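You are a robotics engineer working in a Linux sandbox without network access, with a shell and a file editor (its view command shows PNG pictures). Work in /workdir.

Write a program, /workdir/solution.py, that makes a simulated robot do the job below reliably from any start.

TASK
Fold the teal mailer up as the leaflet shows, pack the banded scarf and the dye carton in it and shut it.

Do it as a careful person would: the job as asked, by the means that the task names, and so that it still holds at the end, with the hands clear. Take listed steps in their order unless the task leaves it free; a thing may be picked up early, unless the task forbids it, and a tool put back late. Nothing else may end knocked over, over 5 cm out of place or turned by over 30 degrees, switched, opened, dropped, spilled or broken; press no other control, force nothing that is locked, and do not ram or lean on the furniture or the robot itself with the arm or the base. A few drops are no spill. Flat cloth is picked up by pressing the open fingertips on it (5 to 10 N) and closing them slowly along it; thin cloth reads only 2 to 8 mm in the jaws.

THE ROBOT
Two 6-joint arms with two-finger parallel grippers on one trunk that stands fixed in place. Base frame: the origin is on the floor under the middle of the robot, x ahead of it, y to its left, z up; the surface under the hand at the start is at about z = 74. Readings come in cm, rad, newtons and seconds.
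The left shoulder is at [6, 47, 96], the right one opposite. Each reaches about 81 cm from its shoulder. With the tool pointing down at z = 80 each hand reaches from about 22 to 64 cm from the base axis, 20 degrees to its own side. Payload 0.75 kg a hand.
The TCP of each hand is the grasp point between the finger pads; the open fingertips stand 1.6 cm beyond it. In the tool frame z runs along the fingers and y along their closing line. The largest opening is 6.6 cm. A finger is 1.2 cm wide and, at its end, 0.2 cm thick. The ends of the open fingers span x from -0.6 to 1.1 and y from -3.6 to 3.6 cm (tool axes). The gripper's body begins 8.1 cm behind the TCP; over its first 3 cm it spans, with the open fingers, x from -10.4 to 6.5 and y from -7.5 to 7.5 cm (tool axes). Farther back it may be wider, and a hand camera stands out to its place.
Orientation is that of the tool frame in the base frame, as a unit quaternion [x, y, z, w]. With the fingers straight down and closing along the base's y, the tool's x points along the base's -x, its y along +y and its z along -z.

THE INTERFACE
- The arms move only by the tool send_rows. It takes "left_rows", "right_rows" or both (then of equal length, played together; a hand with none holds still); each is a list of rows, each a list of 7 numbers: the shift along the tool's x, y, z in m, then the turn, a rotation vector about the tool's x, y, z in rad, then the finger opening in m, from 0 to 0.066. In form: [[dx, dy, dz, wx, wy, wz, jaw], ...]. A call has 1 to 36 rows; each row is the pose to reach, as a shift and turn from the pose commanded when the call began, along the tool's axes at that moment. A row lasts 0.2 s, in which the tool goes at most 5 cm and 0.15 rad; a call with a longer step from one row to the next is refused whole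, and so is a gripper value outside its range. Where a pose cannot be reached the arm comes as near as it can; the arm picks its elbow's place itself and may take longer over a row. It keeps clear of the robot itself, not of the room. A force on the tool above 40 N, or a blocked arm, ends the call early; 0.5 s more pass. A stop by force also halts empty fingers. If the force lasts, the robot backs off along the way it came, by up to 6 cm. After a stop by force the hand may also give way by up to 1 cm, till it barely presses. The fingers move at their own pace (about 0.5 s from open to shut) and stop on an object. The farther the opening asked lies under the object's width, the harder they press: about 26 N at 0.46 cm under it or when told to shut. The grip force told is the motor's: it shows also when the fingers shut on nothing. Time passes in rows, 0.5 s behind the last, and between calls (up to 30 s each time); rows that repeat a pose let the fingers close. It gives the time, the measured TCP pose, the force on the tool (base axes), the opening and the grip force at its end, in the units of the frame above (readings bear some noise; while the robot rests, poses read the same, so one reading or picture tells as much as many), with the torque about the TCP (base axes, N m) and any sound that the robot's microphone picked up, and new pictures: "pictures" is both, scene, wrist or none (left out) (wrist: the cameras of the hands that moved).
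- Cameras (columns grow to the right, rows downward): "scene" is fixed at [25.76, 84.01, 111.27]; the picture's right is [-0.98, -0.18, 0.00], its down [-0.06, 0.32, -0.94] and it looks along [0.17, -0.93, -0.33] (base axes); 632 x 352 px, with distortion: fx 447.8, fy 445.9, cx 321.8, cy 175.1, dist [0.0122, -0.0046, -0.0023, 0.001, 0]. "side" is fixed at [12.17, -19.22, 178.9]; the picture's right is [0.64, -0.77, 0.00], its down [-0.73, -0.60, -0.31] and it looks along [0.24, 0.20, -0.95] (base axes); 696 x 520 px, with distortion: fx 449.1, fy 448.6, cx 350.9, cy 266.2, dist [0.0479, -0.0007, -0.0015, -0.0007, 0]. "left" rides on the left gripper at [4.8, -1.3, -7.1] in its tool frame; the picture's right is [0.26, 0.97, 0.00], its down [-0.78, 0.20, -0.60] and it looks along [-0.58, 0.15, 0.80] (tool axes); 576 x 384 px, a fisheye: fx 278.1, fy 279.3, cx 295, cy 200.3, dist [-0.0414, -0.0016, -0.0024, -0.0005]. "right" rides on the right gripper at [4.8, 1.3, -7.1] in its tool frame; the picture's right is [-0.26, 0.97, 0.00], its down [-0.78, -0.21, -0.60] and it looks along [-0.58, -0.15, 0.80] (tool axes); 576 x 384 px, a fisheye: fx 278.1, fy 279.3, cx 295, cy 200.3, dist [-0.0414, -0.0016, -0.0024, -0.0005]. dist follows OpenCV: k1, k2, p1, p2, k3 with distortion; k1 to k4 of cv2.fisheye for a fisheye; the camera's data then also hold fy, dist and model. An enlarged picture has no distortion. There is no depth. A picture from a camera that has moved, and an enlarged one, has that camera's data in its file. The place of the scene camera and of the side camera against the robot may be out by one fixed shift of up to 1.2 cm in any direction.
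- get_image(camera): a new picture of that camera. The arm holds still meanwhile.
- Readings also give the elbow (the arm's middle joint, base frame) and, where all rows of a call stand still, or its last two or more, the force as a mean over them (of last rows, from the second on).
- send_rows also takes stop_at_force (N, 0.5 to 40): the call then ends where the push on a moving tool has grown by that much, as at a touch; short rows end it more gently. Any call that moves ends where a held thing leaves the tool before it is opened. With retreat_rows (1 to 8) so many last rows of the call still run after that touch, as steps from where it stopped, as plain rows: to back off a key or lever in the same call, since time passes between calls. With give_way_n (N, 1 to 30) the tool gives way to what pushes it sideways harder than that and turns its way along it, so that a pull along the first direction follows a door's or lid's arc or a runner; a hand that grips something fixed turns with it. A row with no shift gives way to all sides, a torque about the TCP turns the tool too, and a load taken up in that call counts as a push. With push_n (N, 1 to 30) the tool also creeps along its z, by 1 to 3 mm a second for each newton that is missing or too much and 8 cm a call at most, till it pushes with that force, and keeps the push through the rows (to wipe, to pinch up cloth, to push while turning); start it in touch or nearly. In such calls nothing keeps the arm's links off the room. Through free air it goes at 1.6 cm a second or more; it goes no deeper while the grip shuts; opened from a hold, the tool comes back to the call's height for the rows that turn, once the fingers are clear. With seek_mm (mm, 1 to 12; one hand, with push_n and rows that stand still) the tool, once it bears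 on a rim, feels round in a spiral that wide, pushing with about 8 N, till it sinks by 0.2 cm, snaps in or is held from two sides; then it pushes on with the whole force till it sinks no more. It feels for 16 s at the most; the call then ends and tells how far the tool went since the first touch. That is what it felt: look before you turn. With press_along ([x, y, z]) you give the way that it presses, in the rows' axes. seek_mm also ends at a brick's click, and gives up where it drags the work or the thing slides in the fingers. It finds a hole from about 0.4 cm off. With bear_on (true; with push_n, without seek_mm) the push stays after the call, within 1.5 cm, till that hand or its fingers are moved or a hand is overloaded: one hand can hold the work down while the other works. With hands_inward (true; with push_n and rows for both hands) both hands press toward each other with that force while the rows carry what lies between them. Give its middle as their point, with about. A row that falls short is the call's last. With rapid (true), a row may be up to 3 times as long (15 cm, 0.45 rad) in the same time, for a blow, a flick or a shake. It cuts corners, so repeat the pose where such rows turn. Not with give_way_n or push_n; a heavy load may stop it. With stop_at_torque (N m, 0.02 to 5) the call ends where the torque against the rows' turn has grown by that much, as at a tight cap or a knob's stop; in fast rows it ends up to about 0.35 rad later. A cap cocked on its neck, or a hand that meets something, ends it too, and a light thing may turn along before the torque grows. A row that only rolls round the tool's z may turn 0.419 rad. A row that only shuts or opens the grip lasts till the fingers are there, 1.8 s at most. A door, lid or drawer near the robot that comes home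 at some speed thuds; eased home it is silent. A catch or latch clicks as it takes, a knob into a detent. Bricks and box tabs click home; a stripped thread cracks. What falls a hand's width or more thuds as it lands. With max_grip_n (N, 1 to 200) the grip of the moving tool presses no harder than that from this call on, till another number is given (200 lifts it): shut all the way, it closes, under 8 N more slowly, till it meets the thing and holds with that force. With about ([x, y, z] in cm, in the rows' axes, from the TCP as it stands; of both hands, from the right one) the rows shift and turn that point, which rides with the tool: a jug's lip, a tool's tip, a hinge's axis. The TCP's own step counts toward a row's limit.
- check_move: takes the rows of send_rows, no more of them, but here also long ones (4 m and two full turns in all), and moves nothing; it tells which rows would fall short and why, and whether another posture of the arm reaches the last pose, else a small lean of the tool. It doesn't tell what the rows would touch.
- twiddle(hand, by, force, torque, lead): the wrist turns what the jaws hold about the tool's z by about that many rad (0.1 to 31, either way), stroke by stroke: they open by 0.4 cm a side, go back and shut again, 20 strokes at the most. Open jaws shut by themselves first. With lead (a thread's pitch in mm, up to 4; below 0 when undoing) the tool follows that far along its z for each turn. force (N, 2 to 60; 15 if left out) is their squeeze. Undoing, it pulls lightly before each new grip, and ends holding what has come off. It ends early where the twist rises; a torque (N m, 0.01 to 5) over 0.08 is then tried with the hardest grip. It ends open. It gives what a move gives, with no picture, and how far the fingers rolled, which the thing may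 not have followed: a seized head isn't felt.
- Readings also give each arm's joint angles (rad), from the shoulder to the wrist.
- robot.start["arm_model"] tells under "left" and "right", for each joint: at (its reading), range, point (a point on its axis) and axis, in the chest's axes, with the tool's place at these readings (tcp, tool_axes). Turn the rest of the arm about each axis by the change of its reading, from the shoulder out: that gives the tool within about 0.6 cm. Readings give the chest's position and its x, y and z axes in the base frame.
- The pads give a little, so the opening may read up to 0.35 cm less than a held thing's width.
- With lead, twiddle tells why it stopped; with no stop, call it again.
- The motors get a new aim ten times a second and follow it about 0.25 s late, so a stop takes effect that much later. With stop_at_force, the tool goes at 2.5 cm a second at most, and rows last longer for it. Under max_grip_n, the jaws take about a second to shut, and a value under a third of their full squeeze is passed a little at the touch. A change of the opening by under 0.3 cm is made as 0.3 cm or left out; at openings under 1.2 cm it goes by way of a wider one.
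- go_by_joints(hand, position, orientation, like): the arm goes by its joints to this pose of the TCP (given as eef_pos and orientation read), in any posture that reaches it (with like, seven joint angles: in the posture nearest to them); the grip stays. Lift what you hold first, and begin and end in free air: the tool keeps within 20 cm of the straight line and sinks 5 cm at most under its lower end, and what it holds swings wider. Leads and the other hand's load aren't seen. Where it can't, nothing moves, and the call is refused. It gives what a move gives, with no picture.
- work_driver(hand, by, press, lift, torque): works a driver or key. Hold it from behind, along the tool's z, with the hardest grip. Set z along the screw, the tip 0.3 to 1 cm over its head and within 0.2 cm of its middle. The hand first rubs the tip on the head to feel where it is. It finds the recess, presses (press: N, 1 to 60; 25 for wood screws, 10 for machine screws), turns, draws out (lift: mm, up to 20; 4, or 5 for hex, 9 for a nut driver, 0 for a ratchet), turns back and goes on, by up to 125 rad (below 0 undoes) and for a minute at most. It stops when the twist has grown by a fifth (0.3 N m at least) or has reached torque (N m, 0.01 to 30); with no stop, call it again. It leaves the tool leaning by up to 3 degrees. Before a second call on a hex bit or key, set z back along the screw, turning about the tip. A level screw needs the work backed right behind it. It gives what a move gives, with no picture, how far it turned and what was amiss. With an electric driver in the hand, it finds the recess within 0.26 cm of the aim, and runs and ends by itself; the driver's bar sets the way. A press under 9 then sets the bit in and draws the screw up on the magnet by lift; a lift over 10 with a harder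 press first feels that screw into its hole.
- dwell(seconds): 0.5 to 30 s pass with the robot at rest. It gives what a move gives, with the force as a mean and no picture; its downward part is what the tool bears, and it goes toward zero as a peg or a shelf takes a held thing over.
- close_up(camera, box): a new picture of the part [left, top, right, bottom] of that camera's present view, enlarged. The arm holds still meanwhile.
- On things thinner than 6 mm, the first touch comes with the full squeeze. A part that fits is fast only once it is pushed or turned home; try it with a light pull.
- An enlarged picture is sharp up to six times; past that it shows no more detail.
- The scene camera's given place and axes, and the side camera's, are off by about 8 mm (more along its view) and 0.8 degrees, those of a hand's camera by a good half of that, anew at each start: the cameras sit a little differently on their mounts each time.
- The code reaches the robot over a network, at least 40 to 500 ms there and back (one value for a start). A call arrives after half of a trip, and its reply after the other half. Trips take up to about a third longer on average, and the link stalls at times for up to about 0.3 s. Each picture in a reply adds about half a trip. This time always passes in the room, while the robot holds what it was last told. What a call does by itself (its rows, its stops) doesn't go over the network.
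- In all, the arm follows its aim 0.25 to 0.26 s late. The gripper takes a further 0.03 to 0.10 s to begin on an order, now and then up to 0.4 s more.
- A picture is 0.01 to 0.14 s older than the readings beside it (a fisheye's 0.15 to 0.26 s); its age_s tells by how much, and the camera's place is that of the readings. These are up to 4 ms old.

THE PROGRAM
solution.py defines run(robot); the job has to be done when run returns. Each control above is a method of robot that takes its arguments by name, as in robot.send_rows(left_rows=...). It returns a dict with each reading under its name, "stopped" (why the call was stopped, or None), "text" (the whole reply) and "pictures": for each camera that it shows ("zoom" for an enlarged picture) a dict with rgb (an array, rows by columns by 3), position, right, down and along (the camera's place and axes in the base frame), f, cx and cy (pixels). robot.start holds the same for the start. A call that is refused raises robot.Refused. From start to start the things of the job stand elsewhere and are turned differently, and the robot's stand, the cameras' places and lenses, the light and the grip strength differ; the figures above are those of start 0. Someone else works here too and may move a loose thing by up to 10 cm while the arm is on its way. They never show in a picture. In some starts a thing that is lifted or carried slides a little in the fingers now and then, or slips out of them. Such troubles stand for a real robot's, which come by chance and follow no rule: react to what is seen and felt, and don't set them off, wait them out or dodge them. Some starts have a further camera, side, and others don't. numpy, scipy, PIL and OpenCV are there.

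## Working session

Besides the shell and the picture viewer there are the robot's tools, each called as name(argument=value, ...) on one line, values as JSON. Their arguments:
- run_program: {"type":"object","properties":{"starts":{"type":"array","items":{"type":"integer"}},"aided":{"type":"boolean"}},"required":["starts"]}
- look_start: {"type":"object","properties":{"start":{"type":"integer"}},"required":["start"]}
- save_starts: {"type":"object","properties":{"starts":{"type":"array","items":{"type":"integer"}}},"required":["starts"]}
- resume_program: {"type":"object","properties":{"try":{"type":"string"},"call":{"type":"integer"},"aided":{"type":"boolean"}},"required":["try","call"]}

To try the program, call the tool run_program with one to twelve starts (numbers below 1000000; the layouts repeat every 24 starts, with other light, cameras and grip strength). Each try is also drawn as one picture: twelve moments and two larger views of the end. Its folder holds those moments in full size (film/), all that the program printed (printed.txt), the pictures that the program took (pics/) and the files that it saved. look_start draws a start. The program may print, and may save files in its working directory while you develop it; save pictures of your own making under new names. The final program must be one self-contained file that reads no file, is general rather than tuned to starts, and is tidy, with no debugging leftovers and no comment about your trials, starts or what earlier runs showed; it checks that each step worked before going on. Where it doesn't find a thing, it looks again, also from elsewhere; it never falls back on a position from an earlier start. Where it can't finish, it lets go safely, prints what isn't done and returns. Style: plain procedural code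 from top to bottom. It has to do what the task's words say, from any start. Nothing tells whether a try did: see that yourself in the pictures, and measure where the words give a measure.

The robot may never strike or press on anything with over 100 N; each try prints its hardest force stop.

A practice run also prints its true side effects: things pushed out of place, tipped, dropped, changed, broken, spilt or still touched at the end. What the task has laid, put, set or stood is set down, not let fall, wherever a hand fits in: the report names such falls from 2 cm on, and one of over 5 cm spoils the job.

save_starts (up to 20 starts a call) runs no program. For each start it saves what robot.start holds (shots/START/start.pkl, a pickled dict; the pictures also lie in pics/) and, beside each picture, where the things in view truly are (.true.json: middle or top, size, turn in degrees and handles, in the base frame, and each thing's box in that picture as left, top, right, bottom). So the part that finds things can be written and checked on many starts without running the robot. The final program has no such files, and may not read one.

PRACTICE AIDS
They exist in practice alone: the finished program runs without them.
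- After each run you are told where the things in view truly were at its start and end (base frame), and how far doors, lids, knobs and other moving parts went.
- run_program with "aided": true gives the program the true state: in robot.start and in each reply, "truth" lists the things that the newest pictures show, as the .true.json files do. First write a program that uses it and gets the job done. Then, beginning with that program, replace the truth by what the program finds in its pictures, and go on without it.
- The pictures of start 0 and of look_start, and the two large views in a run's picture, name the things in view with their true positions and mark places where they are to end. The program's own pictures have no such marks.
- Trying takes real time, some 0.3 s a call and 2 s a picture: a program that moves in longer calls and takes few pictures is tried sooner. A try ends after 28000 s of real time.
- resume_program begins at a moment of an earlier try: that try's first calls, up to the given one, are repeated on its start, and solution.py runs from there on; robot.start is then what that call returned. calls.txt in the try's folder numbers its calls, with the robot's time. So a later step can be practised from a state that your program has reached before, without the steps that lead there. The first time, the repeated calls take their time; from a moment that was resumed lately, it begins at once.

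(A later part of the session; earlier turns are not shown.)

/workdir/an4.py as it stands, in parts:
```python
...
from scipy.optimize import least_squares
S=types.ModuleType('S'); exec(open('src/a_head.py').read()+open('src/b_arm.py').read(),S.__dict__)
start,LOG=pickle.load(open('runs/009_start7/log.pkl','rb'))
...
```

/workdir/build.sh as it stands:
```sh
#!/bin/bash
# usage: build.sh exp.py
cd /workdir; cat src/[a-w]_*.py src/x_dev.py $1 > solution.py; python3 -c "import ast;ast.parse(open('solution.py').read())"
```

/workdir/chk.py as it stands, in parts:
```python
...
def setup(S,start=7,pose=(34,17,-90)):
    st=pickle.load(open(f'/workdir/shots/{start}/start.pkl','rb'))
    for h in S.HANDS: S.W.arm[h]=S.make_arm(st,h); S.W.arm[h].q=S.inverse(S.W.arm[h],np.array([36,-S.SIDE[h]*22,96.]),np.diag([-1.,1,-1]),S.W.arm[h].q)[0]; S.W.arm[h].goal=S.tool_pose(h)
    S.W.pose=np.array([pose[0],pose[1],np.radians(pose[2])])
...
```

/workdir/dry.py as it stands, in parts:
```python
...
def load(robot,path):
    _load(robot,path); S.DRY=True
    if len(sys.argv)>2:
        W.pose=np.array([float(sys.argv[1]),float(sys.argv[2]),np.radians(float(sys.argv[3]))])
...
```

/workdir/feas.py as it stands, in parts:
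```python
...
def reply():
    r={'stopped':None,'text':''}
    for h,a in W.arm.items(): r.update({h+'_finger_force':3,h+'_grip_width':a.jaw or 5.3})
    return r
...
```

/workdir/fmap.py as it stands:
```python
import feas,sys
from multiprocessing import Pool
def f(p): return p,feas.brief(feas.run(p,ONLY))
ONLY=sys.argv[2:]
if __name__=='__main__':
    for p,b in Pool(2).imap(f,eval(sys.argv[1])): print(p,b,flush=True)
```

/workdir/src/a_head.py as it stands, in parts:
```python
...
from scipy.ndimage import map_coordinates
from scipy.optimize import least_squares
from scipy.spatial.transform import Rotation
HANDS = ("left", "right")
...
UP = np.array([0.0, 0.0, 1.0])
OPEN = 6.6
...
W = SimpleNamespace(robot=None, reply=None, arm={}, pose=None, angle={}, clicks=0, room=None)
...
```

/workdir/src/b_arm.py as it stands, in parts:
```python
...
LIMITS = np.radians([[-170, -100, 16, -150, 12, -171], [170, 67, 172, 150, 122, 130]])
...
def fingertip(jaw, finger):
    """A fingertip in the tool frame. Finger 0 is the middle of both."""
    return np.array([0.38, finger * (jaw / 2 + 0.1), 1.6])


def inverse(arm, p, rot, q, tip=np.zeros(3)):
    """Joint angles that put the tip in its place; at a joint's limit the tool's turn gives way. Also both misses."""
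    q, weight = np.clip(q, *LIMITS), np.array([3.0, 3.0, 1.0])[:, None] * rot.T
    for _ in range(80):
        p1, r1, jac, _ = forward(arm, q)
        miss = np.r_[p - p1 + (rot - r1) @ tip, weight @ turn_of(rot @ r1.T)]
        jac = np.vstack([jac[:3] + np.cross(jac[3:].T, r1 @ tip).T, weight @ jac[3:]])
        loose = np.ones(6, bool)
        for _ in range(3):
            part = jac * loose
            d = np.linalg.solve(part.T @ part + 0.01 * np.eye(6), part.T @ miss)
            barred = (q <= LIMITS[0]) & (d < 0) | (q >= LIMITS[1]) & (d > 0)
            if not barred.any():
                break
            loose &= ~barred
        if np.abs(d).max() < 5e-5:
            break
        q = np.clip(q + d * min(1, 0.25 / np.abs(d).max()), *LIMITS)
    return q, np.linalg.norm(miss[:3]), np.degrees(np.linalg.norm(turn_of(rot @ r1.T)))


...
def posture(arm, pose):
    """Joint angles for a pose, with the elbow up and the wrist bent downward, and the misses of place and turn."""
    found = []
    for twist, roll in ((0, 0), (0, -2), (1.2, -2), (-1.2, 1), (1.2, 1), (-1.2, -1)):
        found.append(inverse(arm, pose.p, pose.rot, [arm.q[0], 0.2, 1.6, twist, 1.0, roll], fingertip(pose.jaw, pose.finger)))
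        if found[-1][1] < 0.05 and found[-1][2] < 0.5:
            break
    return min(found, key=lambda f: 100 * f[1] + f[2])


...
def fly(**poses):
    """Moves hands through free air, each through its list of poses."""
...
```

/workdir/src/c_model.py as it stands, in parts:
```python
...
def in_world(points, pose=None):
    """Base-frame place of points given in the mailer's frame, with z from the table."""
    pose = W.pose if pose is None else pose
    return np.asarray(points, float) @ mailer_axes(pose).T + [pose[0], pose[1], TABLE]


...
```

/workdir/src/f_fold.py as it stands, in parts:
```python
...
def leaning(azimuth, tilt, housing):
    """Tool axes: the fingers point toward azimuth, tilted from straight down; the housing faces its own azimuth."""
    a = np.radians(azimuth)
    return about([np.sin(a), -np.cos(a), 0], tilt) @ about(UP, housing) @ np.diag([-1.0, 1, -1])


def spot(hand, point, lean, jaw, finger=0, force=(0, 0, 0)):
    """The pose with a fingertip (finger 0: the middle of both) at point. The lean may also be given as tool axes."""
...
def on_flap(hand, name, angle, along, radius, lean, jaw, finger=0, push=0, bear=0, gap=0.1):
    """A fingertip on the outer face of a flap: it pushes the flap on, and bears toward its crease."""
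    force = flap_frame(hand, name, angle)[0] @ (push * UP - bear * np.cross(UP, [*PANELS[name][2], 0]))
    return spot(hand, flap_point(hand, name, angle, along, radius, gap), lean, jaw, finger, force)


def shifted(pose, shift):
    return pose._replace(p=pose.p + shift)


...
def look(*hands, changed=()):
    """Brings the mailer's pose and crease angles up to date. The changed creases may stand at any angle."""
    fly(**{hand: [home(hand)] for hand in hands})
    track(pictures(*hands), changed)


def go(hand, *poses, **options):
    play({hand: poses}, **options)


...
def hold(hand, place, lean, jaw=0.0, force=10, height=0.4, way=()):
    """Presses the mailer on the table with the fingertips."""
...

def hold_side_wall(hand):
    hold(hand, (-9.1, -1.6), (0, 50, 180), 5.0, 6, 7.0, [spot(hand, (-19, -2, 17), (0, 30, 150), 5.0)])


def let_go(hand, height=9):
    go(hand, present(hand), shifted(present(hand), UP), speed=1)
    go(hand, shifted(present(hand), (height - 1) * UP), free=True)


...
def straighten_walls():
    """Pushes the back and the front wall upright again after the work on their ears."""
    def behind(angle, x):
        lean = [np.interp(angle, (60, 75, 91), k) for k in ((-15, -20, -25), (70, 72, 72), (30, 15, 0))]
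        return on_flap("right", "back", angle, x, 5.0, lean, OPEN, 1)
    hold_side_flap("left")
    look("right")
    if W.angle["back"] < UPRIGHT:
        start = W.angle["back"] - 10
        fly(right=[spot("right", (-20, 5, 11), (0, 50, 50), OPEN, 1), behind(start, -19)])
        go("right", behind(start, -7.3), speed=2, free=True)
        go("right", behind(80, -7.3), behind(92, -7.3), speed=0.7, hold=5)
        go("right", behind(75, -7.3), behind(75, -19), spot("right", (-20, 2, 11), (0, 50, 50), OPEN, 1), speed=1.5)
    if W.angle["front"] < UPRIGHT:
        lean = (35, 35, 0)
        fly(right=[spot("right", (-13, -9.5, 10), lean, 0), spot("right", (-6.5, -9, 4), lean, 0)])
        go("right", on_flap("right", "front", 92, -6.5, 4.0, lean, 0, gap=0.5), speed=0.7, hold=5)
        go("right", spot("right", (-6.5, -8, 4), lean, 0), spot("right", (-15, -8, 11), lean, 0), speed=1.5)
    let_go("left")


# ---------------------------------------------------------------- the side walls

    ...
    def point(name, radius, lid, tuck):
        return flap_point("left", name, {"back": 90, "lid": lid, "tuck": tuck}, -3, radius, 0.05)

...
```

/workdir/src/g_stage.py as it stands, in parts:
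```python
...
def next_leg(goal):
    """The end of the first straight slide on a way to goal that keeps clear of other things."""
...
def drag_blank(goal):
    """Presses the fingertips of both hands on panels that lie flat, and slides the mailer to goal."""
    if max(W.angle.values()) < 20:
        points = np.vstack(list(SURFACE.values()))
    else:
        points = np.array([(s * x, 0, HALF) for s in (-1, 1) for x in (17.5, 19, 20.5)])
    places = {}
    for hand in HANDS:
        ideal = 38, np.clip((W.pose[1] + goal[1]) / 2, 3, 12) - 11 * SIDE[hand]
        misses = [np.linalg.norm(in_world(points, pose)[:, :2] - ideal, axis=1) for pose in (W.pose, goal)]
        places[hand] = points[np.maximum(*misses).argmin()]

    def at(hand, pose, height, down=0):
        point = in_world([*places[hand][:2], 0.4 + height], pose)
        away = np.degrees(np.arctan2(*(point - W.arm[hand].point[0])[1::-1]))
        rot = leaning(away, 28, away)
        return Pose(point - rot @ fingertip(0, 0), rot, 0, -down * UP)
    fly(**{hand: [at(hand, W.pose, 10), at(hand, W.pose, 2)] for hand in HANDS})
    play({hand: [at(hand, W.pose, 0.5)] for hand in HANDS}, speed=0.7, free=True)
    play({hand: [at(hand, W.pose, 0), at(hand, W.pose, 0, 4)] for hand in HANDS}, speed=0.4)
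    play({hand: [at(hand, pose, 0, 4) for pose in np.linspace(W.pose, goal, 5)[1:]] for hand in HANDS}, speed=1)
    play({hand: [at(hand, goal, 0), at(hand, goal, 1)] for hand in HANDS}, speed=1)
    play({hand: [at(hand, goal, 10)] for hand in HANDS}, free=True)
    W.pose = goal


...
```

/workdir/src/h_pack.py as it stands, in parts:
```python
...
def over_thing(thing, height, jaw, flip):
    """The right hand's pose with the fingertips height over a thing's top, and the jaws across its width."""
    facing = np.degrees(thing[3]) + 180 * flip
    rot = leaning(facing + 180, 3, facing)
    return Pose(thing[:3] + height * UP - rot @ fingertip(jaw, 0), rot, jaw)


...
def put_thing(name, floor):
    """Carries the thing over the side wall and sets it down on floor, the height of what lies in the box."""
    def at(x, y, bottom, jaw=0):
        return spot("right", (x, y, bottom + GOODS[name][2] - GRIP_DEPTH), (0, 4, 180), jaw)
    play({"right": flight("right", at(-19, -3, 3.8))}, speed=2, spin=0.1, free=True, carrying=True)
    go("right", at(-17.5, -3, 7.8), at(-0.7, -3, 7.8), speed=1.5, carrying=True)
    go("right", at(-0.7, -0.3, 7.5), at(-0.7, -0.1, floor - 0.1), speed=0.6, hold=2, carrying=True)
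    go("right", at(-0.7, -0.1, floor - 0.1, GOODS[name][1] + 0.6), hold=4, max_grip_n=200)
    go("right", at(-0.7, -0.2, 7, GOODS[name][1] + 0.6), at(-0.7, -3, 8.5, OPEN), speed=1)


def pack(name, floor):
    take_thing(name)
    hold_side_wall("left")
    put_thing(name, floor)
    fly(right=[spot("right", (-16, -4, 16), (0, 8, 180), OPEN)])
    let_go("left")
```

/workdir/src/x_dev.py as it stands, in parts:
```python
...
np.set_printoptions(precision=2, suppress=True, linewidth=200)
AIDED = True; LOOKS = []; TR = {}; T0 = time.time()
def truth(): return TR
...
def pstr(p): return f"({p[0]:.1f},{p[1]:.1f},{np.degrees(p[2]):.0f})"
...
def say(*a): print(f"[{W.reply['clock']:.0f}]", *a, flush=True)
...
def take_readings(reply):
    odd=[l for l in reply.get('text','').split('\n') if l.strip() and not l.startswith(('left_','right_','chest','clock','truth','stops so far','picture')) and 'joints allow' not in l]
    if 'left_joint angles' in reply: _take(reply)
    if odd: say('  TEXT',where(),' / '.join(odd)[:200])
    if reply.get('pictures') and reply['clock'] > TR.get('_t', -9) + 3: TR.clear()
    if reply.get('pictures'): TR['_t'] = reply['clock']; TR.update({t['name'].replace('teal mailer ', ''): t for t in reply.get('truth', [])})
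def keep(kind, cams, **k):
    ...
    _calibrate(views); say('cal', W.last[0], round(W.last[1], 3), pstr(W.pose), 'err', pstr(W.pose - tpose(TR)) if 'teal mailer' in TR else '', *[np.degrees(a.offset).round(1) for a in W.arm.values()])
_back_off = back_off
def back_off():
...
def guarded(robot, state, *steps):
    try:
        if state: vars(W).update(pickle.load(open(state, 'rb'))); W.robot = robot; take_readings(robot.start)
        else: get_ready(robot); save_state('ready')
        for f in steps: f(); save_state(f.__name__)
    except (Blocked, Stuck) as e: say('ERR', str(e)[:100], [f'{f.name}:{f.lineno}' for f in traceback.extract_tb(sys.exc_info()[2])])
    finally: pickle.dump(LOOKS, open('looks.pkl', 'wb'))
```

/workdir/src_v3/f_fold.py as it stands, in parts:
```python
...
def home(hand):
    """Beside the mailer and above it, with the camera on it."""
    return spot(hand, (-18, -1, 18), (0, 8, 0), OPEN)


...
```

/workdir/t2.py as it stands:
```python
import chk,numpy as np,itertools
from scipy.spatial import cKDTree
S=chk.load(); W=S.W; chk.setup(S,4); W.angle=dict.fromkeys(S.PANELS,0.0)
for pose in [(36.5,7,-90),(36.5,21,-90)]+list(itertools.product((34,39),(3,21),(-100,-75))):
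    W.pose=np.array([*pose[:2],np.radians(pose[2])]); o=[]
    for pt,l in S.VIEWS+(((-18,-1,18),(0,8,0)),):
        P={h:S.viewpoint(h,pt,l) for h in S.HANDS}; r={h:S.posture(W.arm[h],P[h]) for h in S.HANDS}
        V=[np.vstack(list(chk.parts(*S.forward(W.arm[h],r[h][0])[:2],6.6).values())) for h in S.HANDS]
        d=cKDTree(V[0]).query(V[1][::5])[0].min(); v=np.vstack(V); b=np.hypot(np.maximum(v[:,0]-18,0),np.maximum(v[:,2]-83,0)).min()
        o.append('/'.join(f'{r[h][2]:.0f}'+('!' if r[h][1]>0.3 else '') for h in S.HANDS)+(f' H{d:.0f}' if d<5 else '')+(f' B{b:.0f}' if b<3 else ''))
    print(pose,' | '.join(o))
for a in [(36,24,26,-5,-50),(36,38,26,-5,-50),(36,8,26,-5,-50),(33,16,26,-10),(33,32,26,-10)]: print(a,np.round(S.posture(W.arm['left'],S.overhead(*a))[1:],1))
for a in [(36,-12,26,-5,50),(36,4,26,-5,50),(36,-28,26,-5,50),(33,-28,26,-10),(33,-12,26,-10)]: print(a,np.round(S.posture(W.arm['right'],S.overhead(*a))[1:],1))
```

```bash
cd /workdir; python3 - <<'E'
s=open('src/g_stage.py').read()
s=s.replace('''        away = np.degrees(np.arctan2(*(point - W.arm[hand].point[0])[1::-1]))
        rot = leaning(away, 28, away)
''','''        dx, dy, _ = point - W.arm[hand].point[0]
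        away = np.degrees(np.arctan2(dy, dx))
        rot = leaning(away, np.clip(np.hypot(dx, dy) - 34, 8, 35), away)
''')
open('src/g_stage.py','w').write(s)
s=open('src/h_pack.py').read()
s=s.replace("leaning(facing + 180, 3, facing)","leaning(facing, 4, facing)").replace("(0, 4, 180), jaw)","(0, 6, 0), jaw)").replace("(0, 8, 180), OPEN","(0, 8, 0), OPEN").replace("at(-0.7,","at(-1,")
open('src/h_pack.py','w').write(s)
s=open('src/f_fold.py').read()
s=s.replace('def hold_side_wall(hand):\n    hold(hand, (-9.1, -1.6), (0, 50, 180)','def hold_side_wall(hand, tilt=50):\n    hold(hand, (-9.1, -1.6), (0, tilt, 180)')
open('src/f_fold.py','w').write(s)
s=open('src/h_pack.py').read()
s=s.replace('hold_side_wall("left")','hold_side_wall("left", 60)')
open('src/h_pack.py','w').write(s)
E
python3 t3.py | cut -c1-200
cat > t4.py <<'E'
import feas,chk,lay,pickle,numpy as np,sys
S=feas.S; W=S.W; T=pickle.load(open('truth0.pkl','rb')); feas.CLEAR=True
for y in (6,9):
    chk.setup(S,7,(36.5,y,-88)); W.angle={k:90*('ear' in k or k in('front','back') or k.split()[-1] in('outer','top','inner')) for k in S.PANELS}; W.reply=feas.reply()
    S.find_thing=lambda n,near=None: np.array([*T[7][n]['centre'][:2],76.8,np.radians(T[7][n]['yaw'])])
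    S.look(*S.HANDS); S.pack('banded scarf',0.3); S.look(*S.HANDS)
    for w,d in feas.NOTES: print(y,w,{k:round(float(v),1) for k,v in d.items()})
    feas.NOTES.clear()
E
python3 t4.py
```

```text
0 (26.8,10.2,-98) c0.0 >(35.5,6.0,-90) c0.0  | (36.5,6.0,-90) (36.5,6.0,-80) (36.5,6.0,-88)    
1 (31.9,18.0,-94) c0.0 >(35.5,12.0,-90) c0.0  | (36.5,6.0,-90) (36.5,6.0,-80) (36.5,6.0,-88)    
2 (32.7,5.8,-85) c0.0 >(35.5,7.0,-90) c0.0  | (36.5,6.0,-90) (36.5,6.0,-80) (36.5,6.0,-88)    
3 (36.9,15.1,-122) c0.0 >(35.5,14.0,-90) c0.6  | (36.5,6.0,-90) (36.5,6.0,-80) (36.5,6.0,-88)    
4 (43.4,15.0,-45) c3.8 >(31.0,21.0,-45) c2.7 >(33.8,21.5,-68) c0.0 >(36.5,22.0,-90) c0.4  | (36.5,11.0,-90) (36.5,9.0,-80) (36.5,9.0,-88) STUCK <module>:24 pack:1187 put_thing:1179 go:656 play:15 moto
5 (32.6,16.4,-97) c0.0 >(35.5,14.0,-90) c0.0  | (36.5,6.0,-90) (36.5,6.0,-80) (36.5,6.0,-88)    
6 (36.1,17.7,-103) c0.6 >(35.5,14.0,-90) c0.5  | (36.5,6.0,-90) (36.5,6.0,-80) (36.5,6.0,-88)    
7 (35.8,9.8,-86) c0.1 >(35.5,9.0,-90) c0.0  | (36.5,6.0,-90) (36.5,6.0,-80) (36.5,6.0,-88)    
8 (34.2,2.3,-36) c0.0 >(34.9,4.2,-63) c0.0 >(35.5,6.0,-90) c0.0  | (36.5,6.0,-90) (36.5,6.0,-80) (36.5,6.0,-88)    
9 (28.9,26.4,-91) c0.0 >(35.5,19.0,-90) c0.0  | (36.5,7.0,-90) (36.5,6.0,-80) (36.5,6.0,-88)    
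10 (35.9,11.1,-84) c0.4 >(35.5,15.0,-90) c0.2  | (36.5,6.0,-90) (36.5,6.0,-80) (36.5,6.0,-88)    
11 (32.3,24.7,-84) c0.0 >(35.5,22.0,-85) c0.0  | (36.5,11.0,-90) (36.5,7.0,-80) (36.5,8.0,-88)  b[rtilt3]  
12 (30.5,-0.7,-66) c0.5 >(35.5,6.0,-90) c0.0  | (36.5,6.0,-90) (36.5,6.0,-80) (36.5,6.0,-88)    
13 (29.3,1.9,-73) c0.0 >(35.5,6.0,-90) c0.0  | (36.5,6.0,-90) (36.5,6.0,-80) (36.5,6.0,-88)    
14 (30.9,7.3,-74) c0.0 >(35.5,9.0,-90) c0.0  | (36.5,6.0,-90) (36.5,6.0,-80) (36.5,6.0,-88)    
15 (38.7,0.9,-42) c0.0 >(35.0,9.0,-66) c0.4 >(35.5,6.0,-90) c0.0  | (36.5,6.0,-90) (36.5,6.0,-80) (36.5,6.0,-88)    
16 (36.2,19.1,-80) c0.7 >(35.5,22.0,-95) c0.6  | (36.5,11.0,-90) (36.5,8.0,-80) (36.5,8.0,-88)  b[rtilt3]  
17 (39.4,9.3,-62) c3.1 >(31.0,9.0,-62) c2.3 >(35.5,6.0,-90) c0.0  | (36.5,6.0,-90) (36.5,6.0,-80) (36.5,6.0,-88)    
18 (34.1,5.5,-66) c0.0 >(35.5,6.0,-90) c0.0  | (36.5,6.0,-90) (36.5,6.0,-80) (36.5,6.0,-88)    
19 (37.2,11.3,-69) c1.6 >(33.0,12.0,-80) c1.1 >(35.5,10.0,-90) c0.0  | (36.5,6.0,-90) (36.5,6.0,-80) (36.5,6.0,-88)    
20 (34.5,1.5,-65) c0.0 >(35.5,6.0,-90) c0.0  | (36.5,6.0,-90) (36.5,6.0,-80) (36.5,6.0,-88)    
21 (29.4,6.1,-63) c0.0 >(35.5,7.0,-90) c0.0  | (36.5,6.0,-90) (36.5,6.0,-80) (36.5,6.0,-88)    
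22 (37.0,20.3,-53) c0.0 >(36.2,16.6,-71) c0.6 >(35.5,13.0,-90) c0.6  | (36.5,6.0,-90) (36.5,6.0,-80) (36.5,6.0,-88)    
23 (37.4,9.9,-23) c0.0 >(36.5,10.9,-56) c0.0 >(35.5,12.0,-90) c0.4  | (36.5,6.0,-90) (36.5,6.0,-80) (36.5,6.0,-88)    
6 pack:1187 put_thing:1179 {'r HAND': 4.0}
6 pack:1187 put_thing:1180 {'r HAND': 4.0}
9 pack:1187 put_thing:1179 {'r tilt': 5.1}
9 pack:1187 put_thing:1180 {'r tilt': 5.1}
```

```bash
cd /workdir; cat > t5.py <<'E'
import chk,numpy as np
S=chk.load(); W=S.W; chk.setup(S,4,(36.5,9,-88)); a=W.arm['right']
for y in (7,8,9,10,12,15):
  W.pose[1]=y; o=[]
  for z in (1,5,8.5,12):
    P=S.spot('right',(-1,-0.3,z),(0,6,0),0); q,m,t=S.inverse(a,P.p,P.rot,a.q,S.fingertip(0,0)); o.append(f'{m:.2f} {t:.0f} {np.degrees(q).round()}')
  print(y,*o,sep=' | ')
E
python3 t5.py
```

```text
7 | 0.00 0 [ 59.  67.  34.   3.  74. -33.] | 0.00 0 [ 59.  64.  32.   3.  79. -33.] | 0.00 0 [ 59.  63.  28.   3.  84. -33.] | 0.00 0 [ 59.  65.  16.   3.  93. -32.]
8 | 0.02 2 [ 60.  67.  34.   3.  71. -33.] | 0.01 1 [ 60.  67.  26.   3.  81. -33.] | 0.01 1 [ 60.  67.  20.   3.  87. -32.] | 0.36 17 [ 54.  67.  16.  20.  91. -36.]
9 | 0.04 5 [ 60.  67.  34.   3.  69. -33.] | 0.02 3 [ 60.  67.  27.   3.  78. -32.] | 2.16 5 [ 64.  67.  16.  -8.  88. -22.] | 0.36 16 [ 55.  67.  16.  19.  89. -35.]
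10 | 0.06 7 [ 61.  67.  35.   3.  66. -33.] | 5.68 7 [ 66.  67.  16. -11.  87. -15.] | 2.50 12 [ 62.  67.  16.  -2.  86. -27.] | 0.36 16 [ 56.  67.  16.  18.  86. -35.]
12 | 0.10 12 [ 62.  67.  36.   3.  60. -32.] | 0.08 10 [ 62.  67.  28.   3.  70. -32.] | 2.61 15 [ 61.  67.  16.   5.  82. -34.] | 0.34 15 [ 58.  67.  16.  14.  81. -34.]
15 | 0.23 21 [ 62.  67.  37.   7.  50. -39.] | 0.18 19 [ 62.  67.  29.   7.  61. -39.] | 0.15 19 [ 62.  67.  22.   6.  68. -37.] | 0.10 18 [ 62.  67.  16.   5.  74. -35.]
```

```bash
cd /workdir; python3 - <<'E'
s=open('src/b_arm.py').read()
a=s.index("        loose = np.ones(6, bool)"); b=s.index("    return q, np.linalg.norm(miss[:3])")
s=s[:a]+'''        d, loose = np.zeros(6), np.ones(6, bool)
        for _ in range(4):
            part, d = jac * loose, d * ~loose
            d += np.linalg.solve(part.T @ part + (0.01 + 0.3 * max(0, k - 8)) * np.eye(6), part.T @ (miss - jac @ d))
            barred = (q + d < LIMITS[0] - 1e-9) | (q + d > LIMITS[1] + 1e-9)
            if not barred.any():
                break
            d, loose = np.clip(q + d, *LIMITS) - q, loose & ~barred
        if np.abs(d).max() < 5e-5:
            break
        q = q + d * min(1, 0.25 / np.abs(d).max())
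'''+s[b:]
s=s.replace("    for _ in range(80):\n        p1, r1","    for k in range(80):\n        p1, r1")
s=s.replace("    return min(found, key=lambda f: 100 * f[1] + f[2])","    return found[np.argmin([30 * miss + twist + 2 * k for k, (_, miss, twist) in enumerate(found)])]")
open('src/b_arm.py','w').write(s)
E
python3 t5.py; python3 t2.py | sed -n '2p;10p'; python3 t3.py 4 11 | cut -c1-220; time python3 fmap.py "[(36.5,7,-90),(35.5,14,-90),(36.5,22,-90),(36.5,6,-80)]"
```

```text
7 | 0.00 0 [ 59.  67.  34.   3.  74. -33.] | 0.00 0 [ 59.  64.  32.   3.  79. -33.] | 0.00 0 [ 59.  63.  28.   3.  84. -33.] | 0.00 0 [ 59.  65.  17.   3.  93. -32.]
8 | 0.02 2 [ 60.  67.  34.   3.  71. -33.] | 0.01 1 [ 60.  67.  26.   3.  81. -33.] | 0.01 1 [ 60.  67.  20.   3.  87. -32.] | 0.02 2 [ 60.  66.  16.   3.  91. -32.]
9 | 0.04 5 [ 60.  67.  34.   3.  69. -33.] | 0.02 3 [ 60.  67.  27.   3.  78. -32.] | 0.02 3 [ 60.  67.  20.   3.  85. -32.] | 0.03 4 [ 60.  66.  16.   3.  89. -32.]
10 | 0.06 7 [ 61.  67.  35.   3.  66. -33.] | 0.04 6 [ 61.  67.  27.   3.  75. -32.] | 2.15 6 [ 62.  67.  16.   1.  87. -31.] | 0.05 7 [ 61.  66.  16.   3.  86. -32.]
12 | 0.10 12 [ 62.  67.  36.   3.  60. -32.] | 0.08 10 [ 62.  67.  28.   3.  70. -32.] | 2.51 9 [ 63.  67.  16.   0.  83. -30.] | 0.08 11 [ 62.  66.  16.   3.  82. -31.]
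15 | 0.19 20 [ 63.  67.  38.   3.  50. -31.] | 6.65 14 [ 67.  67.  16. -10.  79. -27.] | 3.37 18 [ 62.  67.  16.   7.  76. -30.] | 0.13 18 [ 63.  67.  16.   3.  74. -30.]
(36.5, 21, -90) 0/6 | 0/0 | 0/0 | 0/0 | 0/0 | 0/1 | 0/1 | 0/0
(39, 21, -75) 0/17 | 0/21! | 0/2 | 0/9 | 0/5 | 0/13 | 0/5 | 0/7
4 (43.4,15.0,-45) c3.8 >(31.0,21.0,-45) c2.7 >(33.8,21.5,-68) c0.0 >(36.5,22.0,-90) c0.4  | (36.5,11.0,-90) (36.5,9.0,-80) (36.5,9.0,-88)  b[rtilt5]  d[rtilt4]
11 (32.3,24.7,-84) c0.0 >(35.5,22.0,-85) c0.0  | (36.5,11.0,-90) (36.5,7.0,-80) (36.5,8.0,-88)  b[rtilt3]  
(36.5, 7, -90) str[rbench0] ll[ltwist13,ltilt4] ls[ltilt2,ltwist6] rwg[rtilt3]
(35.5, 14, -90) str[rbench0] ll[ltwist21,ltilt6] ls[ltilt5,ltwist14] rwg[rtilt3,STUCK99] tuck[ldq58]
(36.5, 22, -90) le b[rtilt11] rw b[rtilt5] le f[rtilt2] rw f[rtilt6] str[rtilt11,rtwist5,rbench0] rs[STUCK99] ll[rtilt2,rtwist13,ltwist30,ltilt7] ls[rtilt2,rtwist13,ltilt7,ltwist25] rwg[rtilt22,STUCK99] tuck[ltilt6,ldq155]
(36.5, 6, -80) rw f[lbench0] str[rtilt3] rl[rtwist3] ll[ltwist7,ltilt3] rwg[rtilt4]
real	0m7.450s
user	0m14.146s
sys	0m0.076s
```

```bash
cd /workdir; python3 - <<'E'
s=open('src/b_arm.py').read()
a=s.index("        d, loose = np.zeros(6)"); b=s.index("    return q, np.linalg.norm(miss[:3])")
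s=s[:a]+'''        damping = 0.1 + 0.15 * max(0, k - 10)
        d = np.linalg.solve(jac.T @ jac + damping ** 2 * np.eye(6), jac.T @ miss)
        if (q + d < LIMITS[0]).any() or (q + d > LIMITS[1]).any():
            d = lsq_linear(np.vstack([jac, damping * np.eye(6)]), np.r_[miss, np.zeros(6)], tuple(LIMITS - q), "bvls").x
        if np.abs(d).max() < 5e-5:
            break
        q = q + d * min(1, 0.25 / np.abs(d).max())
'''+s[b:]
open('src/b_arm.py','w').write(s)
s=open('src/a_head.py').read()
s=s.replace("import least_squares","import least_squares, lsq_linear")
open('src/a_head.py','w').write(s)
E
python3 t5.py | cut -c1-200; python3 t2.py | sed -n '2p;10p'; time python3 fmap.py "[(36.5,7,-90),(35.5,14,-90),(36.5,22,-90),(36.5,6,-80)]"; python3 feas.py 36.5 7 -90 str
```

```text
7 | 0.00 0 [ 59.  67.  34.   3.  74. -33.] | 0.00 0 [ 59.  64.  32.   3.  79. -33.] | 0.00 0 [ 59.  63.  28.   3.  84. -33.] | 0.00 0 [ 59.  65.  16.   3.  93. -32.]
8 | 0.02 2 [ 60.  67.  34.   3.  71. -33.] | 0.01 1 [ 60.  67.  26.   3.  81. -33.] | 0.01 1 [ 60.  67.  20.   3.  87. -32.] | 0.02 2 [ 60.  66.  16.   3.  91. -32.]
9 | 0.04 5 [ 60.  67.  34.   3.  69. -33.] | 0.02 3 [ 60.  67.  27.   3.  78. -32.] | 0.02 3 [ 60.  67.  20.   3.  85. -32.] | 0.03 4 [ 60.  66.  16.   3.  89. -32.]
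10 | 0.06 7 [ 61.  67.  35.   3.  66. -33.] | 0.04 6 [ 61.  67.  27.   3.  75. -32.] | 0.04 6 [ 61.  67.  20.   3.  82. -32.] | 0.05 7 [ 61.  66.  16.   3.  86. -32.]
12 | 0.10 12 [ 62.  67.  36.   3.  60. -32.] | 0.08 10 [ 62.  67.  28.   3.  70. -32.] | 0.08 10 [ 62.  67.  21.   3.  77. -31.] | 0.08 11 [ 62.  66.  16.   3.  82. -31.]
15 | 0.19 20 [ 63.  67.  38.   3.  50. -31.] | 0.15 18 [ 63.  67.  29.   3.  61. -31.] | 0.14 17 [ 63.  67.  22.   3.  68. -30.] | 0.13 18 [ 63.  67.  16.   3.  74. -30.]
(36.5, 21, -90) 0/6 | 0/0 | 0/0 | 0/0 | 0/0 | 0/1 | 0/1 | 0/0
(39, 21, -75) 0/17 | 0/11 | 0/2 | 0/9 | 0/5 | 0/13 | 0/5 | 0/7
(36.5, 7, -90) str[rbench0] ll[ltwist13,ltilt4] ls[ltilt2,ltwist6] rwg[rtilt3]
(35.5, 14, -90) str[rbench0] ll[ltwist21,ltilt6] ls[ltilt5,ltwist14] rwg[rtilt17] tuck[ldq58]
(36.5, 22, -90) le b[rtilt11] rw b[rtilt5] le f[rtilt2] rw f[rtilt6] str[rtilt11,rtwist5,rbench0] rs[rtilt18] ll[rtilt2,rtwist13,ltwist30,ltilt7] ls[rtilt2,rtwist13,ltilt7,ltwist25] rwg[rtilt22,STUCK99] tuck[ltilt6,ldq162]
(36.5, 6, -80) rw f[lbench0] str[rtilt3] rl[rtwist3] ll[ltwist7,ltilt3] rwg[rtilt4]
str | straighten_walls:832 :: r rail/bench 0.0
str | straighten_walls:833 :: r rail/bench 0.0
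str | straighten_walls:834 :: r rail/bench 0.7
time 42
real	0m7.260s
user	0m13.641s
sys	0m0.096s
```

```bash
cd /workdir; python3 - <<'E'
s=open('src/f_fold.py').read()
a=s.index("        lean = (35, 35, 0)"); b=s.index('    let_go("left")\n\n\n# ---------------------------------------------------------------- the side')
s=s[:a]+'''        lean = (60, 22, 0)
        outside = on_flap("right", "front", W.angle["front"] - 12, -4.5, 5.0, lean, 5.0, -1)
        fly(right=[spot("right", (-14, -7, 13), lean, 5.0, -1), shifted(outside, 5 * UP), outside])
        go("right", on_flap("right", "front", 95, -4.5, 5.0, lean, 5.0, -1), speed=0.7, hold=5)
        go("right", outside, shifted(outside, 5 * UP), spot("right", (-14, -7, 13), lean, 5.0, -1), speed=1.5)
'''+s[b:]
open('src/f_fold.py','w').write(s)
E
python3 feas.py 35.5 7 -90 str;python3 feas.py 35.5 22 -95 str; python3 feas.py 36.5 7 -90 rl rs
cat > exp/e51.py <<'E'
def run(robot): guarded(robot,None,raise_walls,fold_ears,fold_sides,pack_goods,shut_box)
E
./build.sh exp/e51.py
```

```text
time 41
str | straighten_walls:833 :: r rail/bench 1.7
str | straighten_walls:834 :: r tilt 11.8, r twist 10.9, r rail/bench 2.2
str | straighten_walls:835 :: r rail/bench 1.7
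time 43
rs | latch_side:937 squeeze_side:910 :: r HAND 3.7
time 123
```

run_program(starts=[4], aided=true)

```text
start 4: the program crashed; ended at 50 s after 25 calls; force stops 0; side effects: none; picture: runs/068_start4/film.png
truly, at the start (base frame, cm): teal mailer middle [43.4, 15.0, 74.1], turned -44.0 degrees; banded scarf middle [41.1, -19.9, 75.8], turned -131.0 degrees; teal mailer inside top [43.7, 15.3, 74.3], turned -44.0 degrees; dye carton middle [34.1, -12.9, 75.8], turned -140.0 degrees; goods board middle [37.6, -16.4, 74.4], turned -135.0 degrees; teal mailer left front ear middle [29.2, 16.8, 74.1], turned to -0.0 degrees (shut 90.0, open 0.0); teal mailer right front ear middle [45.6, 0.8, 74.1], turned to -0.0 degrees (shut 90.0, open 0.0); teal mailer front wall middle [37.3, 8.7, 74.1], turned to 0.0 degrees (shut 90.0, open 0.0); teal mailer left outer wall middle [34.5, 23.7, 74.1], turned to -0.0 degrees (shut 90.0, open 0.0); teal mailer left wall top middle [32.0, 26.2, 74.1], turned to 0.0 degrees (shut 90.0, open 0.0); teal mailer left inner wall middle [29.6, 28.6, 74.1], turned to 0.0 degrees (shut 90.0, open 0.0); teal mailer left back ear middle [41.3, 29.2, 74.1], turned to 0.0 degrees (shut 90.0, open 0.0); teal mailer back wall middle [49.6, 21.3, 74.1], turned to -0.0 degrees (shut 90.0, open 0.0); teal mailer right outer wall middle [52.4, 6.2, 74.1], turned to -0.0 degrees (shut 90.0, open 0.0); teal mailer right wall top middle [54.9, 3.8, 74.1], turned to 0.0 degrees (shut 90.0, open 0.0); teal mailer right inner wall middle [57.3, 1.4, 74.1], turned to 0.0 degrees (shut 90.0, open 0.0)
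truly, at the end (base frame, cm): teal mailer middle [41.4, 17.2, 74.1], turned -57.0 degrees; banded scarf middle [41.1, -19.9, 75.8], turned -131.0 degrees; teal mailer inside top [41.7, 17.4, 74.3], turned -57.0 degrees; dye carton middle [34.1, -12.9, 75.8], turned -140.0 degrees; teal mailer right front ear middle [40.5, 2.8, 74.2], turned to 0.0 degrees (shut 90.0, open 0.0); teal mailer left inner wall middle [30.7, 33.4, 74.2], turned to 0.0 degrees (shut 90.0, open 0.0); teal mailer left wall top middle [32.6, 30.5, 74.2], turned to 0.0 degrees (shut 90.0, open 0.0); teal mailer right wall top middle [50.2, 3.8, 74.2], turned to 0.0 degrees (shut 90.0, open 0.0); teal mailer right outer wall middle [48.3, 6.7, 74.2], turned to 0.0 degrees (shut 90.0, open 0.0); teal mailer left outer wall middle [34.5, 27.6, 74.2], turned to 0.0 degrees (shut 90.0, open 0.0); teal mailer right inner wall middle [52.1, 1.0, 74.2], turned to -0.0 degrees (shut 90.0, open 0.0); teal mailer left back ear middle [42.3, 31.5, 74.2], turned to 0.0 degrees (shut 90.0, open 0.0); teal mailer front wall middle [34.1, 12.3, 74.2], turned to 0.0 degrees (shut 90.0, open 0.0); teal mailer left front ear middle [27.8, 22.0, 74.2], turned to 0.1 degrees (shut 90.0, open 0.0); teal mailer right back ear middle [54.9, 12.3, 74.2], turned to 0.1 degrees (shut 90.0, open 0.0); teal mailer left lid wing middle [50.2, 35.6, 74.2], turned to 0.1 degrees (shut 90.0, open 0.0)
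truly, parts that move: teal mailer left front ear turns from 90 (shut) to 0 (open) degrees: -0 at the start, -0 to 0.1 on the way, 0.1 at the end; teal mailer right front ear turns from 90 (shut) to 0 (open) degrees: -0 at the start, -0 to -0 on the way, 0 at the end; teal mailer front wall turns from 90 (shut) to 0 (open) degrees: 0 at the start, 0 to 0 on the way, 0 at the end; teal mailer left outer wall turns from 90 (shut) to 0 (open) degrees: -0 at the start, -0 to -0 on the way, 0 at the end; teal mailer left wall top turns from 90 (shut) to 0 (open) degrees: 0 at the start, 0 to 0 on the way, 0 at the end; teal mailer left inner wall turns from 90 (shut) to 0 (open) degrees: 0 at the start, 0 to 0 on the way, 0 at the end; teal mailer left back ear turns from 90 (shut) to 0 (open) degrees: 0 at the start, 0 to 0 on the way, 0 at the end; teal mailer back wall turns from 90 (shut) to 0 (open) degrees: -0 at the start, -0 to -0 on the way, -0 at the end
[24] cal 8 0.049 (43.2,15.0,-45) err (-0.2,0.0,-0) [-0.   0.5 -0.6 -0.8  1.6  3.1] [ 0.   0.7 -1.1 -0.5  1.9  4. ]
Traceback (most recent call last):
  File "solution.py", line 1347, in run
    def run(robot): guarded(robot,None,raise_walls,fold_ears,fold_sides,pack_goods,shut_box)
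                    ~~~~~~~^^^^^^^^^^^^^^^^^^^^^^^^^^^^^^^^^^^^^^^^^^^^^^^^^^^^^^^^^^^^^^^^^
  File "solution.py", line 1343, in guarded
    else: get_ready(robot); save_state('ready')
          ~~~~~~~~~^^^^^^^
  File "solution.py", line 1231, in get_ready
    stage(-90, 25)
    ~~~~~^^^^^^^^^
  File "solution.py", line 1138, in stage
    look(*HANDS)
    ~~~~^^^^^^^^
  File "solution.py", line 648, in look
    track(pictures(*hands), changed)
    ~~~~~^^^^^^^^^^^^^^^^^^^^^^^^^^^
  File "solution.py", line 1316, in track
    if has: tp, ta = tpose(TR), tangles(TR); LOOKS[-1].update(tpose=tp, tangle=ta)
                                ~~~~~~~^^^^
  File "solution.py", line 1288, in tangles
    T={key_of(n):t for n,t in T0.items() if 'now' in t}; A={k:t['now'] for k,t in T.items()}
                                            ^^^^^^^^^^
TypeError: argument of type 'float' is not iterable
```

```bash
cd /workdir; python3 - <<'E'
s=open('src/x_dev.py').read()
s=s.replace("reply['clock'] > TR.get('_t', -9) + 3: TR.clear()","reply['clock'] > TC[0] + 3: TR.clear()").replace("TR['_t'] = reply['clock']","TC[0] = reply['clock']").replace("TR = {};","TR = {}; TC = [-9];")
s=s.replace("_back_off = back_off","_next_leg = next_leg\ndef next_leg(goal):\n    g = _next_leg(goal); say('slide', pstr(W.pose), '>', pstr(g), 'goal', pstr(goal)); np.save('room.npy', W.room); return g\n_back_off = back_off")
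s=s.replace("    except (Blocked, Stuck) as e: say('ERR',","    except Exception as e: say('ERR', type(e).__name__,")
open('src/x_dev.py','w').write(s)
E
./build.sh exp/e51.py; cut -c1-330 runs/068_start4/calls.txt | tail -9
```

```text
17 33.5 s send_rows
18 37.4 s send_rows
19 38.9 s send_rows
20 40.6 s send_rows
21 43.8 s send_rows
22 44.9 s send_rows
23 46.4 s send_rows
24 48.8 s send_rows
25 49.7 s send_rows
```

View /workdir/runs/068_start4/film.png

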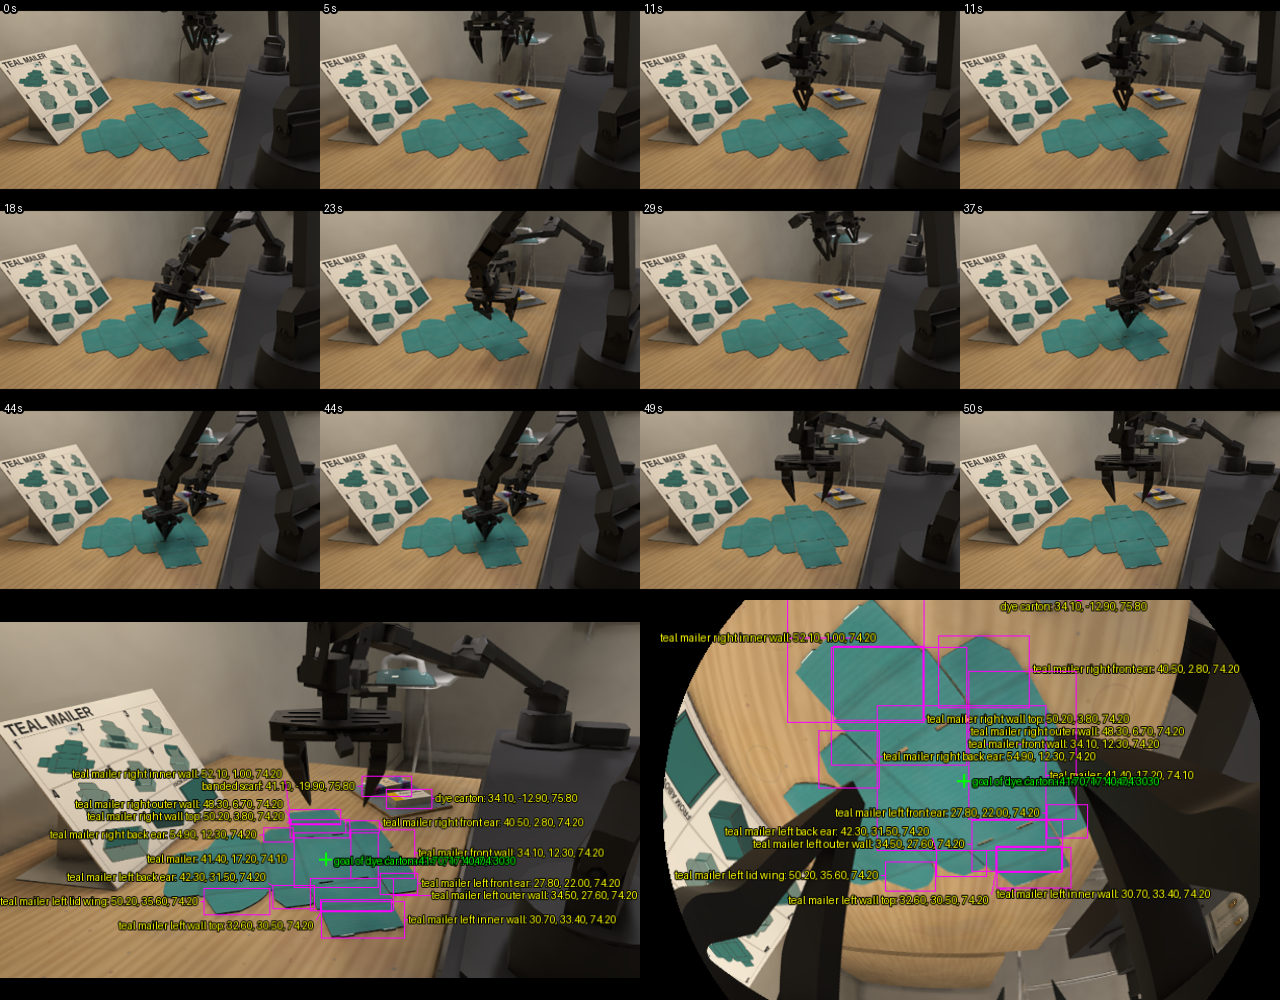

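```bash
cd /workdir; python3 - <<'E'
s=open('src/g_stage.py').read()
s=s.replace('''    def at(hand, pose, height, down=0):
        point = in_world([*places[hand][:2], 0.4 + height], pose)
''','''    def at(hand, pose, height, down=0, pull=0):
        point = in_world([*places[hand][:2], 0.4 + height], pose)
        way = in_world(places[hand], goal) - in_world(places[hand])
''').replace("rot, 0, -down * UP)\n    fly(**{hand: [at(hand, W.pose, 10)","rot, 0, pull * way / max(np.linalg.norm(way), 0.5) - down * UP)\n    fly(**{hand: [at(hand, W.pose, 10)")
s=s.replace("[at(hand, pose, 0, 4) for pose in np.linspace(W.pose, goal, 5)[1:]] for hand in HANDS}, speed=1)","[at(hand, pose, 0, 4, 1.5) for pose in np.linspace(W.pose, goal, 5)[1:]] for hand in HANDS}, speed=1, hold=1)")
open('src/g_stage.py','w').write(s)
E
./build.sh exp/e51.py
```

```text
(no output)
```

run_program(starts=[4], aided=true)

```text
start 4: the program ran to its end; ended at 166 s after 81 calls; force stops 0; side effects: none; picture: runs/069_start4/film.png
truly, at the start (base frame, cm): teal mailer middle [43.4, 15.0, 74.1], turned -44.0 degrees; banded scarf middle [41.1, -19.9, 75.8], turned -131.0 degrees; teal mailer inside top [43.7, 15.3, 74.3], turned -44.0 degrees; dye carton middle [34.1, -12.9, 75.8], turned -140.0 degrees; goods board middle [37.6, -16.4, 74.4], turned -135.0 degrees; teal mailer left front ear middle [29.2, 16.8, 74.1], turned to -0.0 degrees (shut 90.0, open 0.0); teal mailer right front ear middle [45.6, 0.8, 74.1], turned to -0.0 degrees (shut 90.0, open 0.0); teal mailer front wall middle [37.3, 8.7, 74.1], turned to 0.0 degrees (shut 90.0, open 0.0); teal mailer left outer wall middle [34.5, 23.7, 74.1], turned to -0.0 degrees (shut 90.0, open 0.0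); teal mailer left wall top middle [32.0, 26.2, 74.1], turned to 0.0 degrees (shut 90.0, open 0.0); teal mailer left inner wall middle [29.6, 28.6, 74.1], turned to 0.0 degrees (shut 90.0, open 0.0); teal mailer left back ear middle [41.3, 29.2, 74.1], turned to 0.0 degrees (shut 90.0, open 0.0); teal mailer back wall middle [49.6, 21.3, 74.1], turned to -0.0 degrees (shut 90.0, open 0.0); teal mailer right outer wall middle [52.4, 6.2, 74.1], turned to -0.0 degrees (shut 90.0, open 0.0); teal mailer right wall top middle [54.9, 3.8, 74.1], turned to 0.0 degrees (shut 90.0, open 0.0); teal mailer right inner wall middle [57.3, 1.4, 74.1], turned to 0.0 degrees (shut 90.0, open 0.0)
truly, at the end (base frame, cm): teal mailer middle [36.4, 21.7, 74.1], turned -75.0 degrees; banded scarf middle [41.1, -19.9, 75.8], turned -131.0 degrees; teal mailer inside top [36.8, 21.8, 74.3], turned -75.0 degrees; dye carton middle [34.1, -12.9, 75.8], turned -140.0 degrees; teal mailer left wall top middle [32.4, 37.1, 74.2], turned to 0.0 degrees (shut 90.0, open 0.0); teal mailer left inner wall middle [31.5, 40.4, 74.2], turned to -0.0 degrees (shut 90.0, open 0.0); teal mailer right inner wall middle [41.4, 2.9, 74.2], turned to 0.2 degrees (shut 90.0, open 0.0); teal mailer right wall top middle [40.5, 6.2, 74.2], turned to -0.2 degrees (shut 90.0, open 0.0); teal mailer left outer wall middle [33.3, 33.8, 74.2], turned to 0.0 degrees (shut 90.0, open 0.0); teal mailer right front ear middle [31.0, 8.4, 74.2], turned to 0.2 degrees (shut 90.0, open 0.0); teal mailer right outer wall middle [39.6, 9.6, 74.2], turned to 0.0 degrees (shut 90.0, open 0.0); teal mailer left back ear middle [41.9, 35.0, 74.2], turned to 0.1 degrees (shut 90.0, open 0.0); teal mailer left front ear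 middle [25.1, 30.6, 74.2], turned to 0.1 degrees (shut 90.0, open 0.0); teal mailer right back ear middle [47.8, 12.8, 74.2], turned to 0.3 degrees (shut 90.0, open 0.0); teal mailer left lid wing middle [50.7, 36.3, 74.2], turned to 0.1 degrees (shut 90.0, open 0.0); teal mailer back wall middle [45.0, 23.9, 74.1], turned to 0.0 degrees (shut 90.0, open 0.0)
truly, parts that move: teal mailer left front ear turns from 90 (shut) to 0 (open) degrees: -0 at the start, -0 to 0.1 on the way, 0.1 at the end; teal mailer right front ear turns from 90 (shut) to 0 (open) degrees: -0 at the start, -0.1 to 0.2 on the way, 0.2 at the end; teal mailer front wall turns from 90 (shut) to 0 (open) degrees: 0 at the start, 0 to 0.1 on the way, 0.1 at the end; teal mailer left outer wall turns from 90 (shut) to 0 (open) degrees: -0 at the start, -0 to -0 on the way, 0 at the end; teal mailer left wall top turns from 90 (shut) to 0 (open) degrees: 0 at the start, 0 to 0 on the way, 0 at the end; teal mailer left inner wall turns from 90 (shut) to 0 (open) degrees: 0 at the start, 0 to 0 on the way, -0 at the end; teal mailer left back ear turns from 90 (shut) to 0 (open) degrees: 0 at the start, 0 to 0.1 on the way, 0.1 at the end; teal mailer back wall turns from 90 (shut) to 0 (open) degrees: -0 at the start, -0 to -0 on the way, 0 at the end
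[23] cal 8 0.121 (43.3,15.0,-45) err (-0.1,-0.0,-0) [-0.   0.7 -0.8 -0.8  1.6  3.1] [-0.1  1.  -1.4 -0.3  2.1  3.8]
[32] slide (43.3,15.0,-45) > (39.9,18.5,-67) goal (36.5,22.0,-90)
[49] get_ready/stage (41.8,17.6,-53) 
[49] slide (41.8,17.6,-53) > (39.1,19.8,-72) goal (36.5,22.0,-90)
[65] get_ready/stage (40.2,19.4,-61) 
[65] slide (40.2,19.4,-61) > (36.5,22.0,-90) goal (36.5,22.0,-90)
[83] get_ready/stage (38.3,21.1,-65) 
[83] slide (38.3,21.1,-65) > (36.5,22.0,-90) goal (36.5,22.0,-90)
[100] get_ready/stage (37.5,21.4,-67) 
[100] slide (37.5,21.4,-67) > (36.5,22.0,-90) goal (36.5,22.0,-90)
[117] get_ready/stage (37.4,21.5,-69) 
[117] slide (37.4,21.5,-69) > (36.5,22.0,-90) goal (36.5,22.0,-90)
[134] get_ready/stage (37.1,21.6,-71) 
[134] slide (37.1,21.6,-71) > (36.5,22.0,-90) goal (36.5,22.0,-90)
[150] get_ready/stage (36.5,21.6,-74) 
[150] slide (36.5,21.6,-74) > (36.5,22.0,-90) goal (36.5,22.0,-90)
[166] get_ready/stage (36.4,21.7,-75) 
[166] ERR Stuck the mailer does not slide into reach ['guarded:1347', 'get_ready:1232', 'stage:1140']
```

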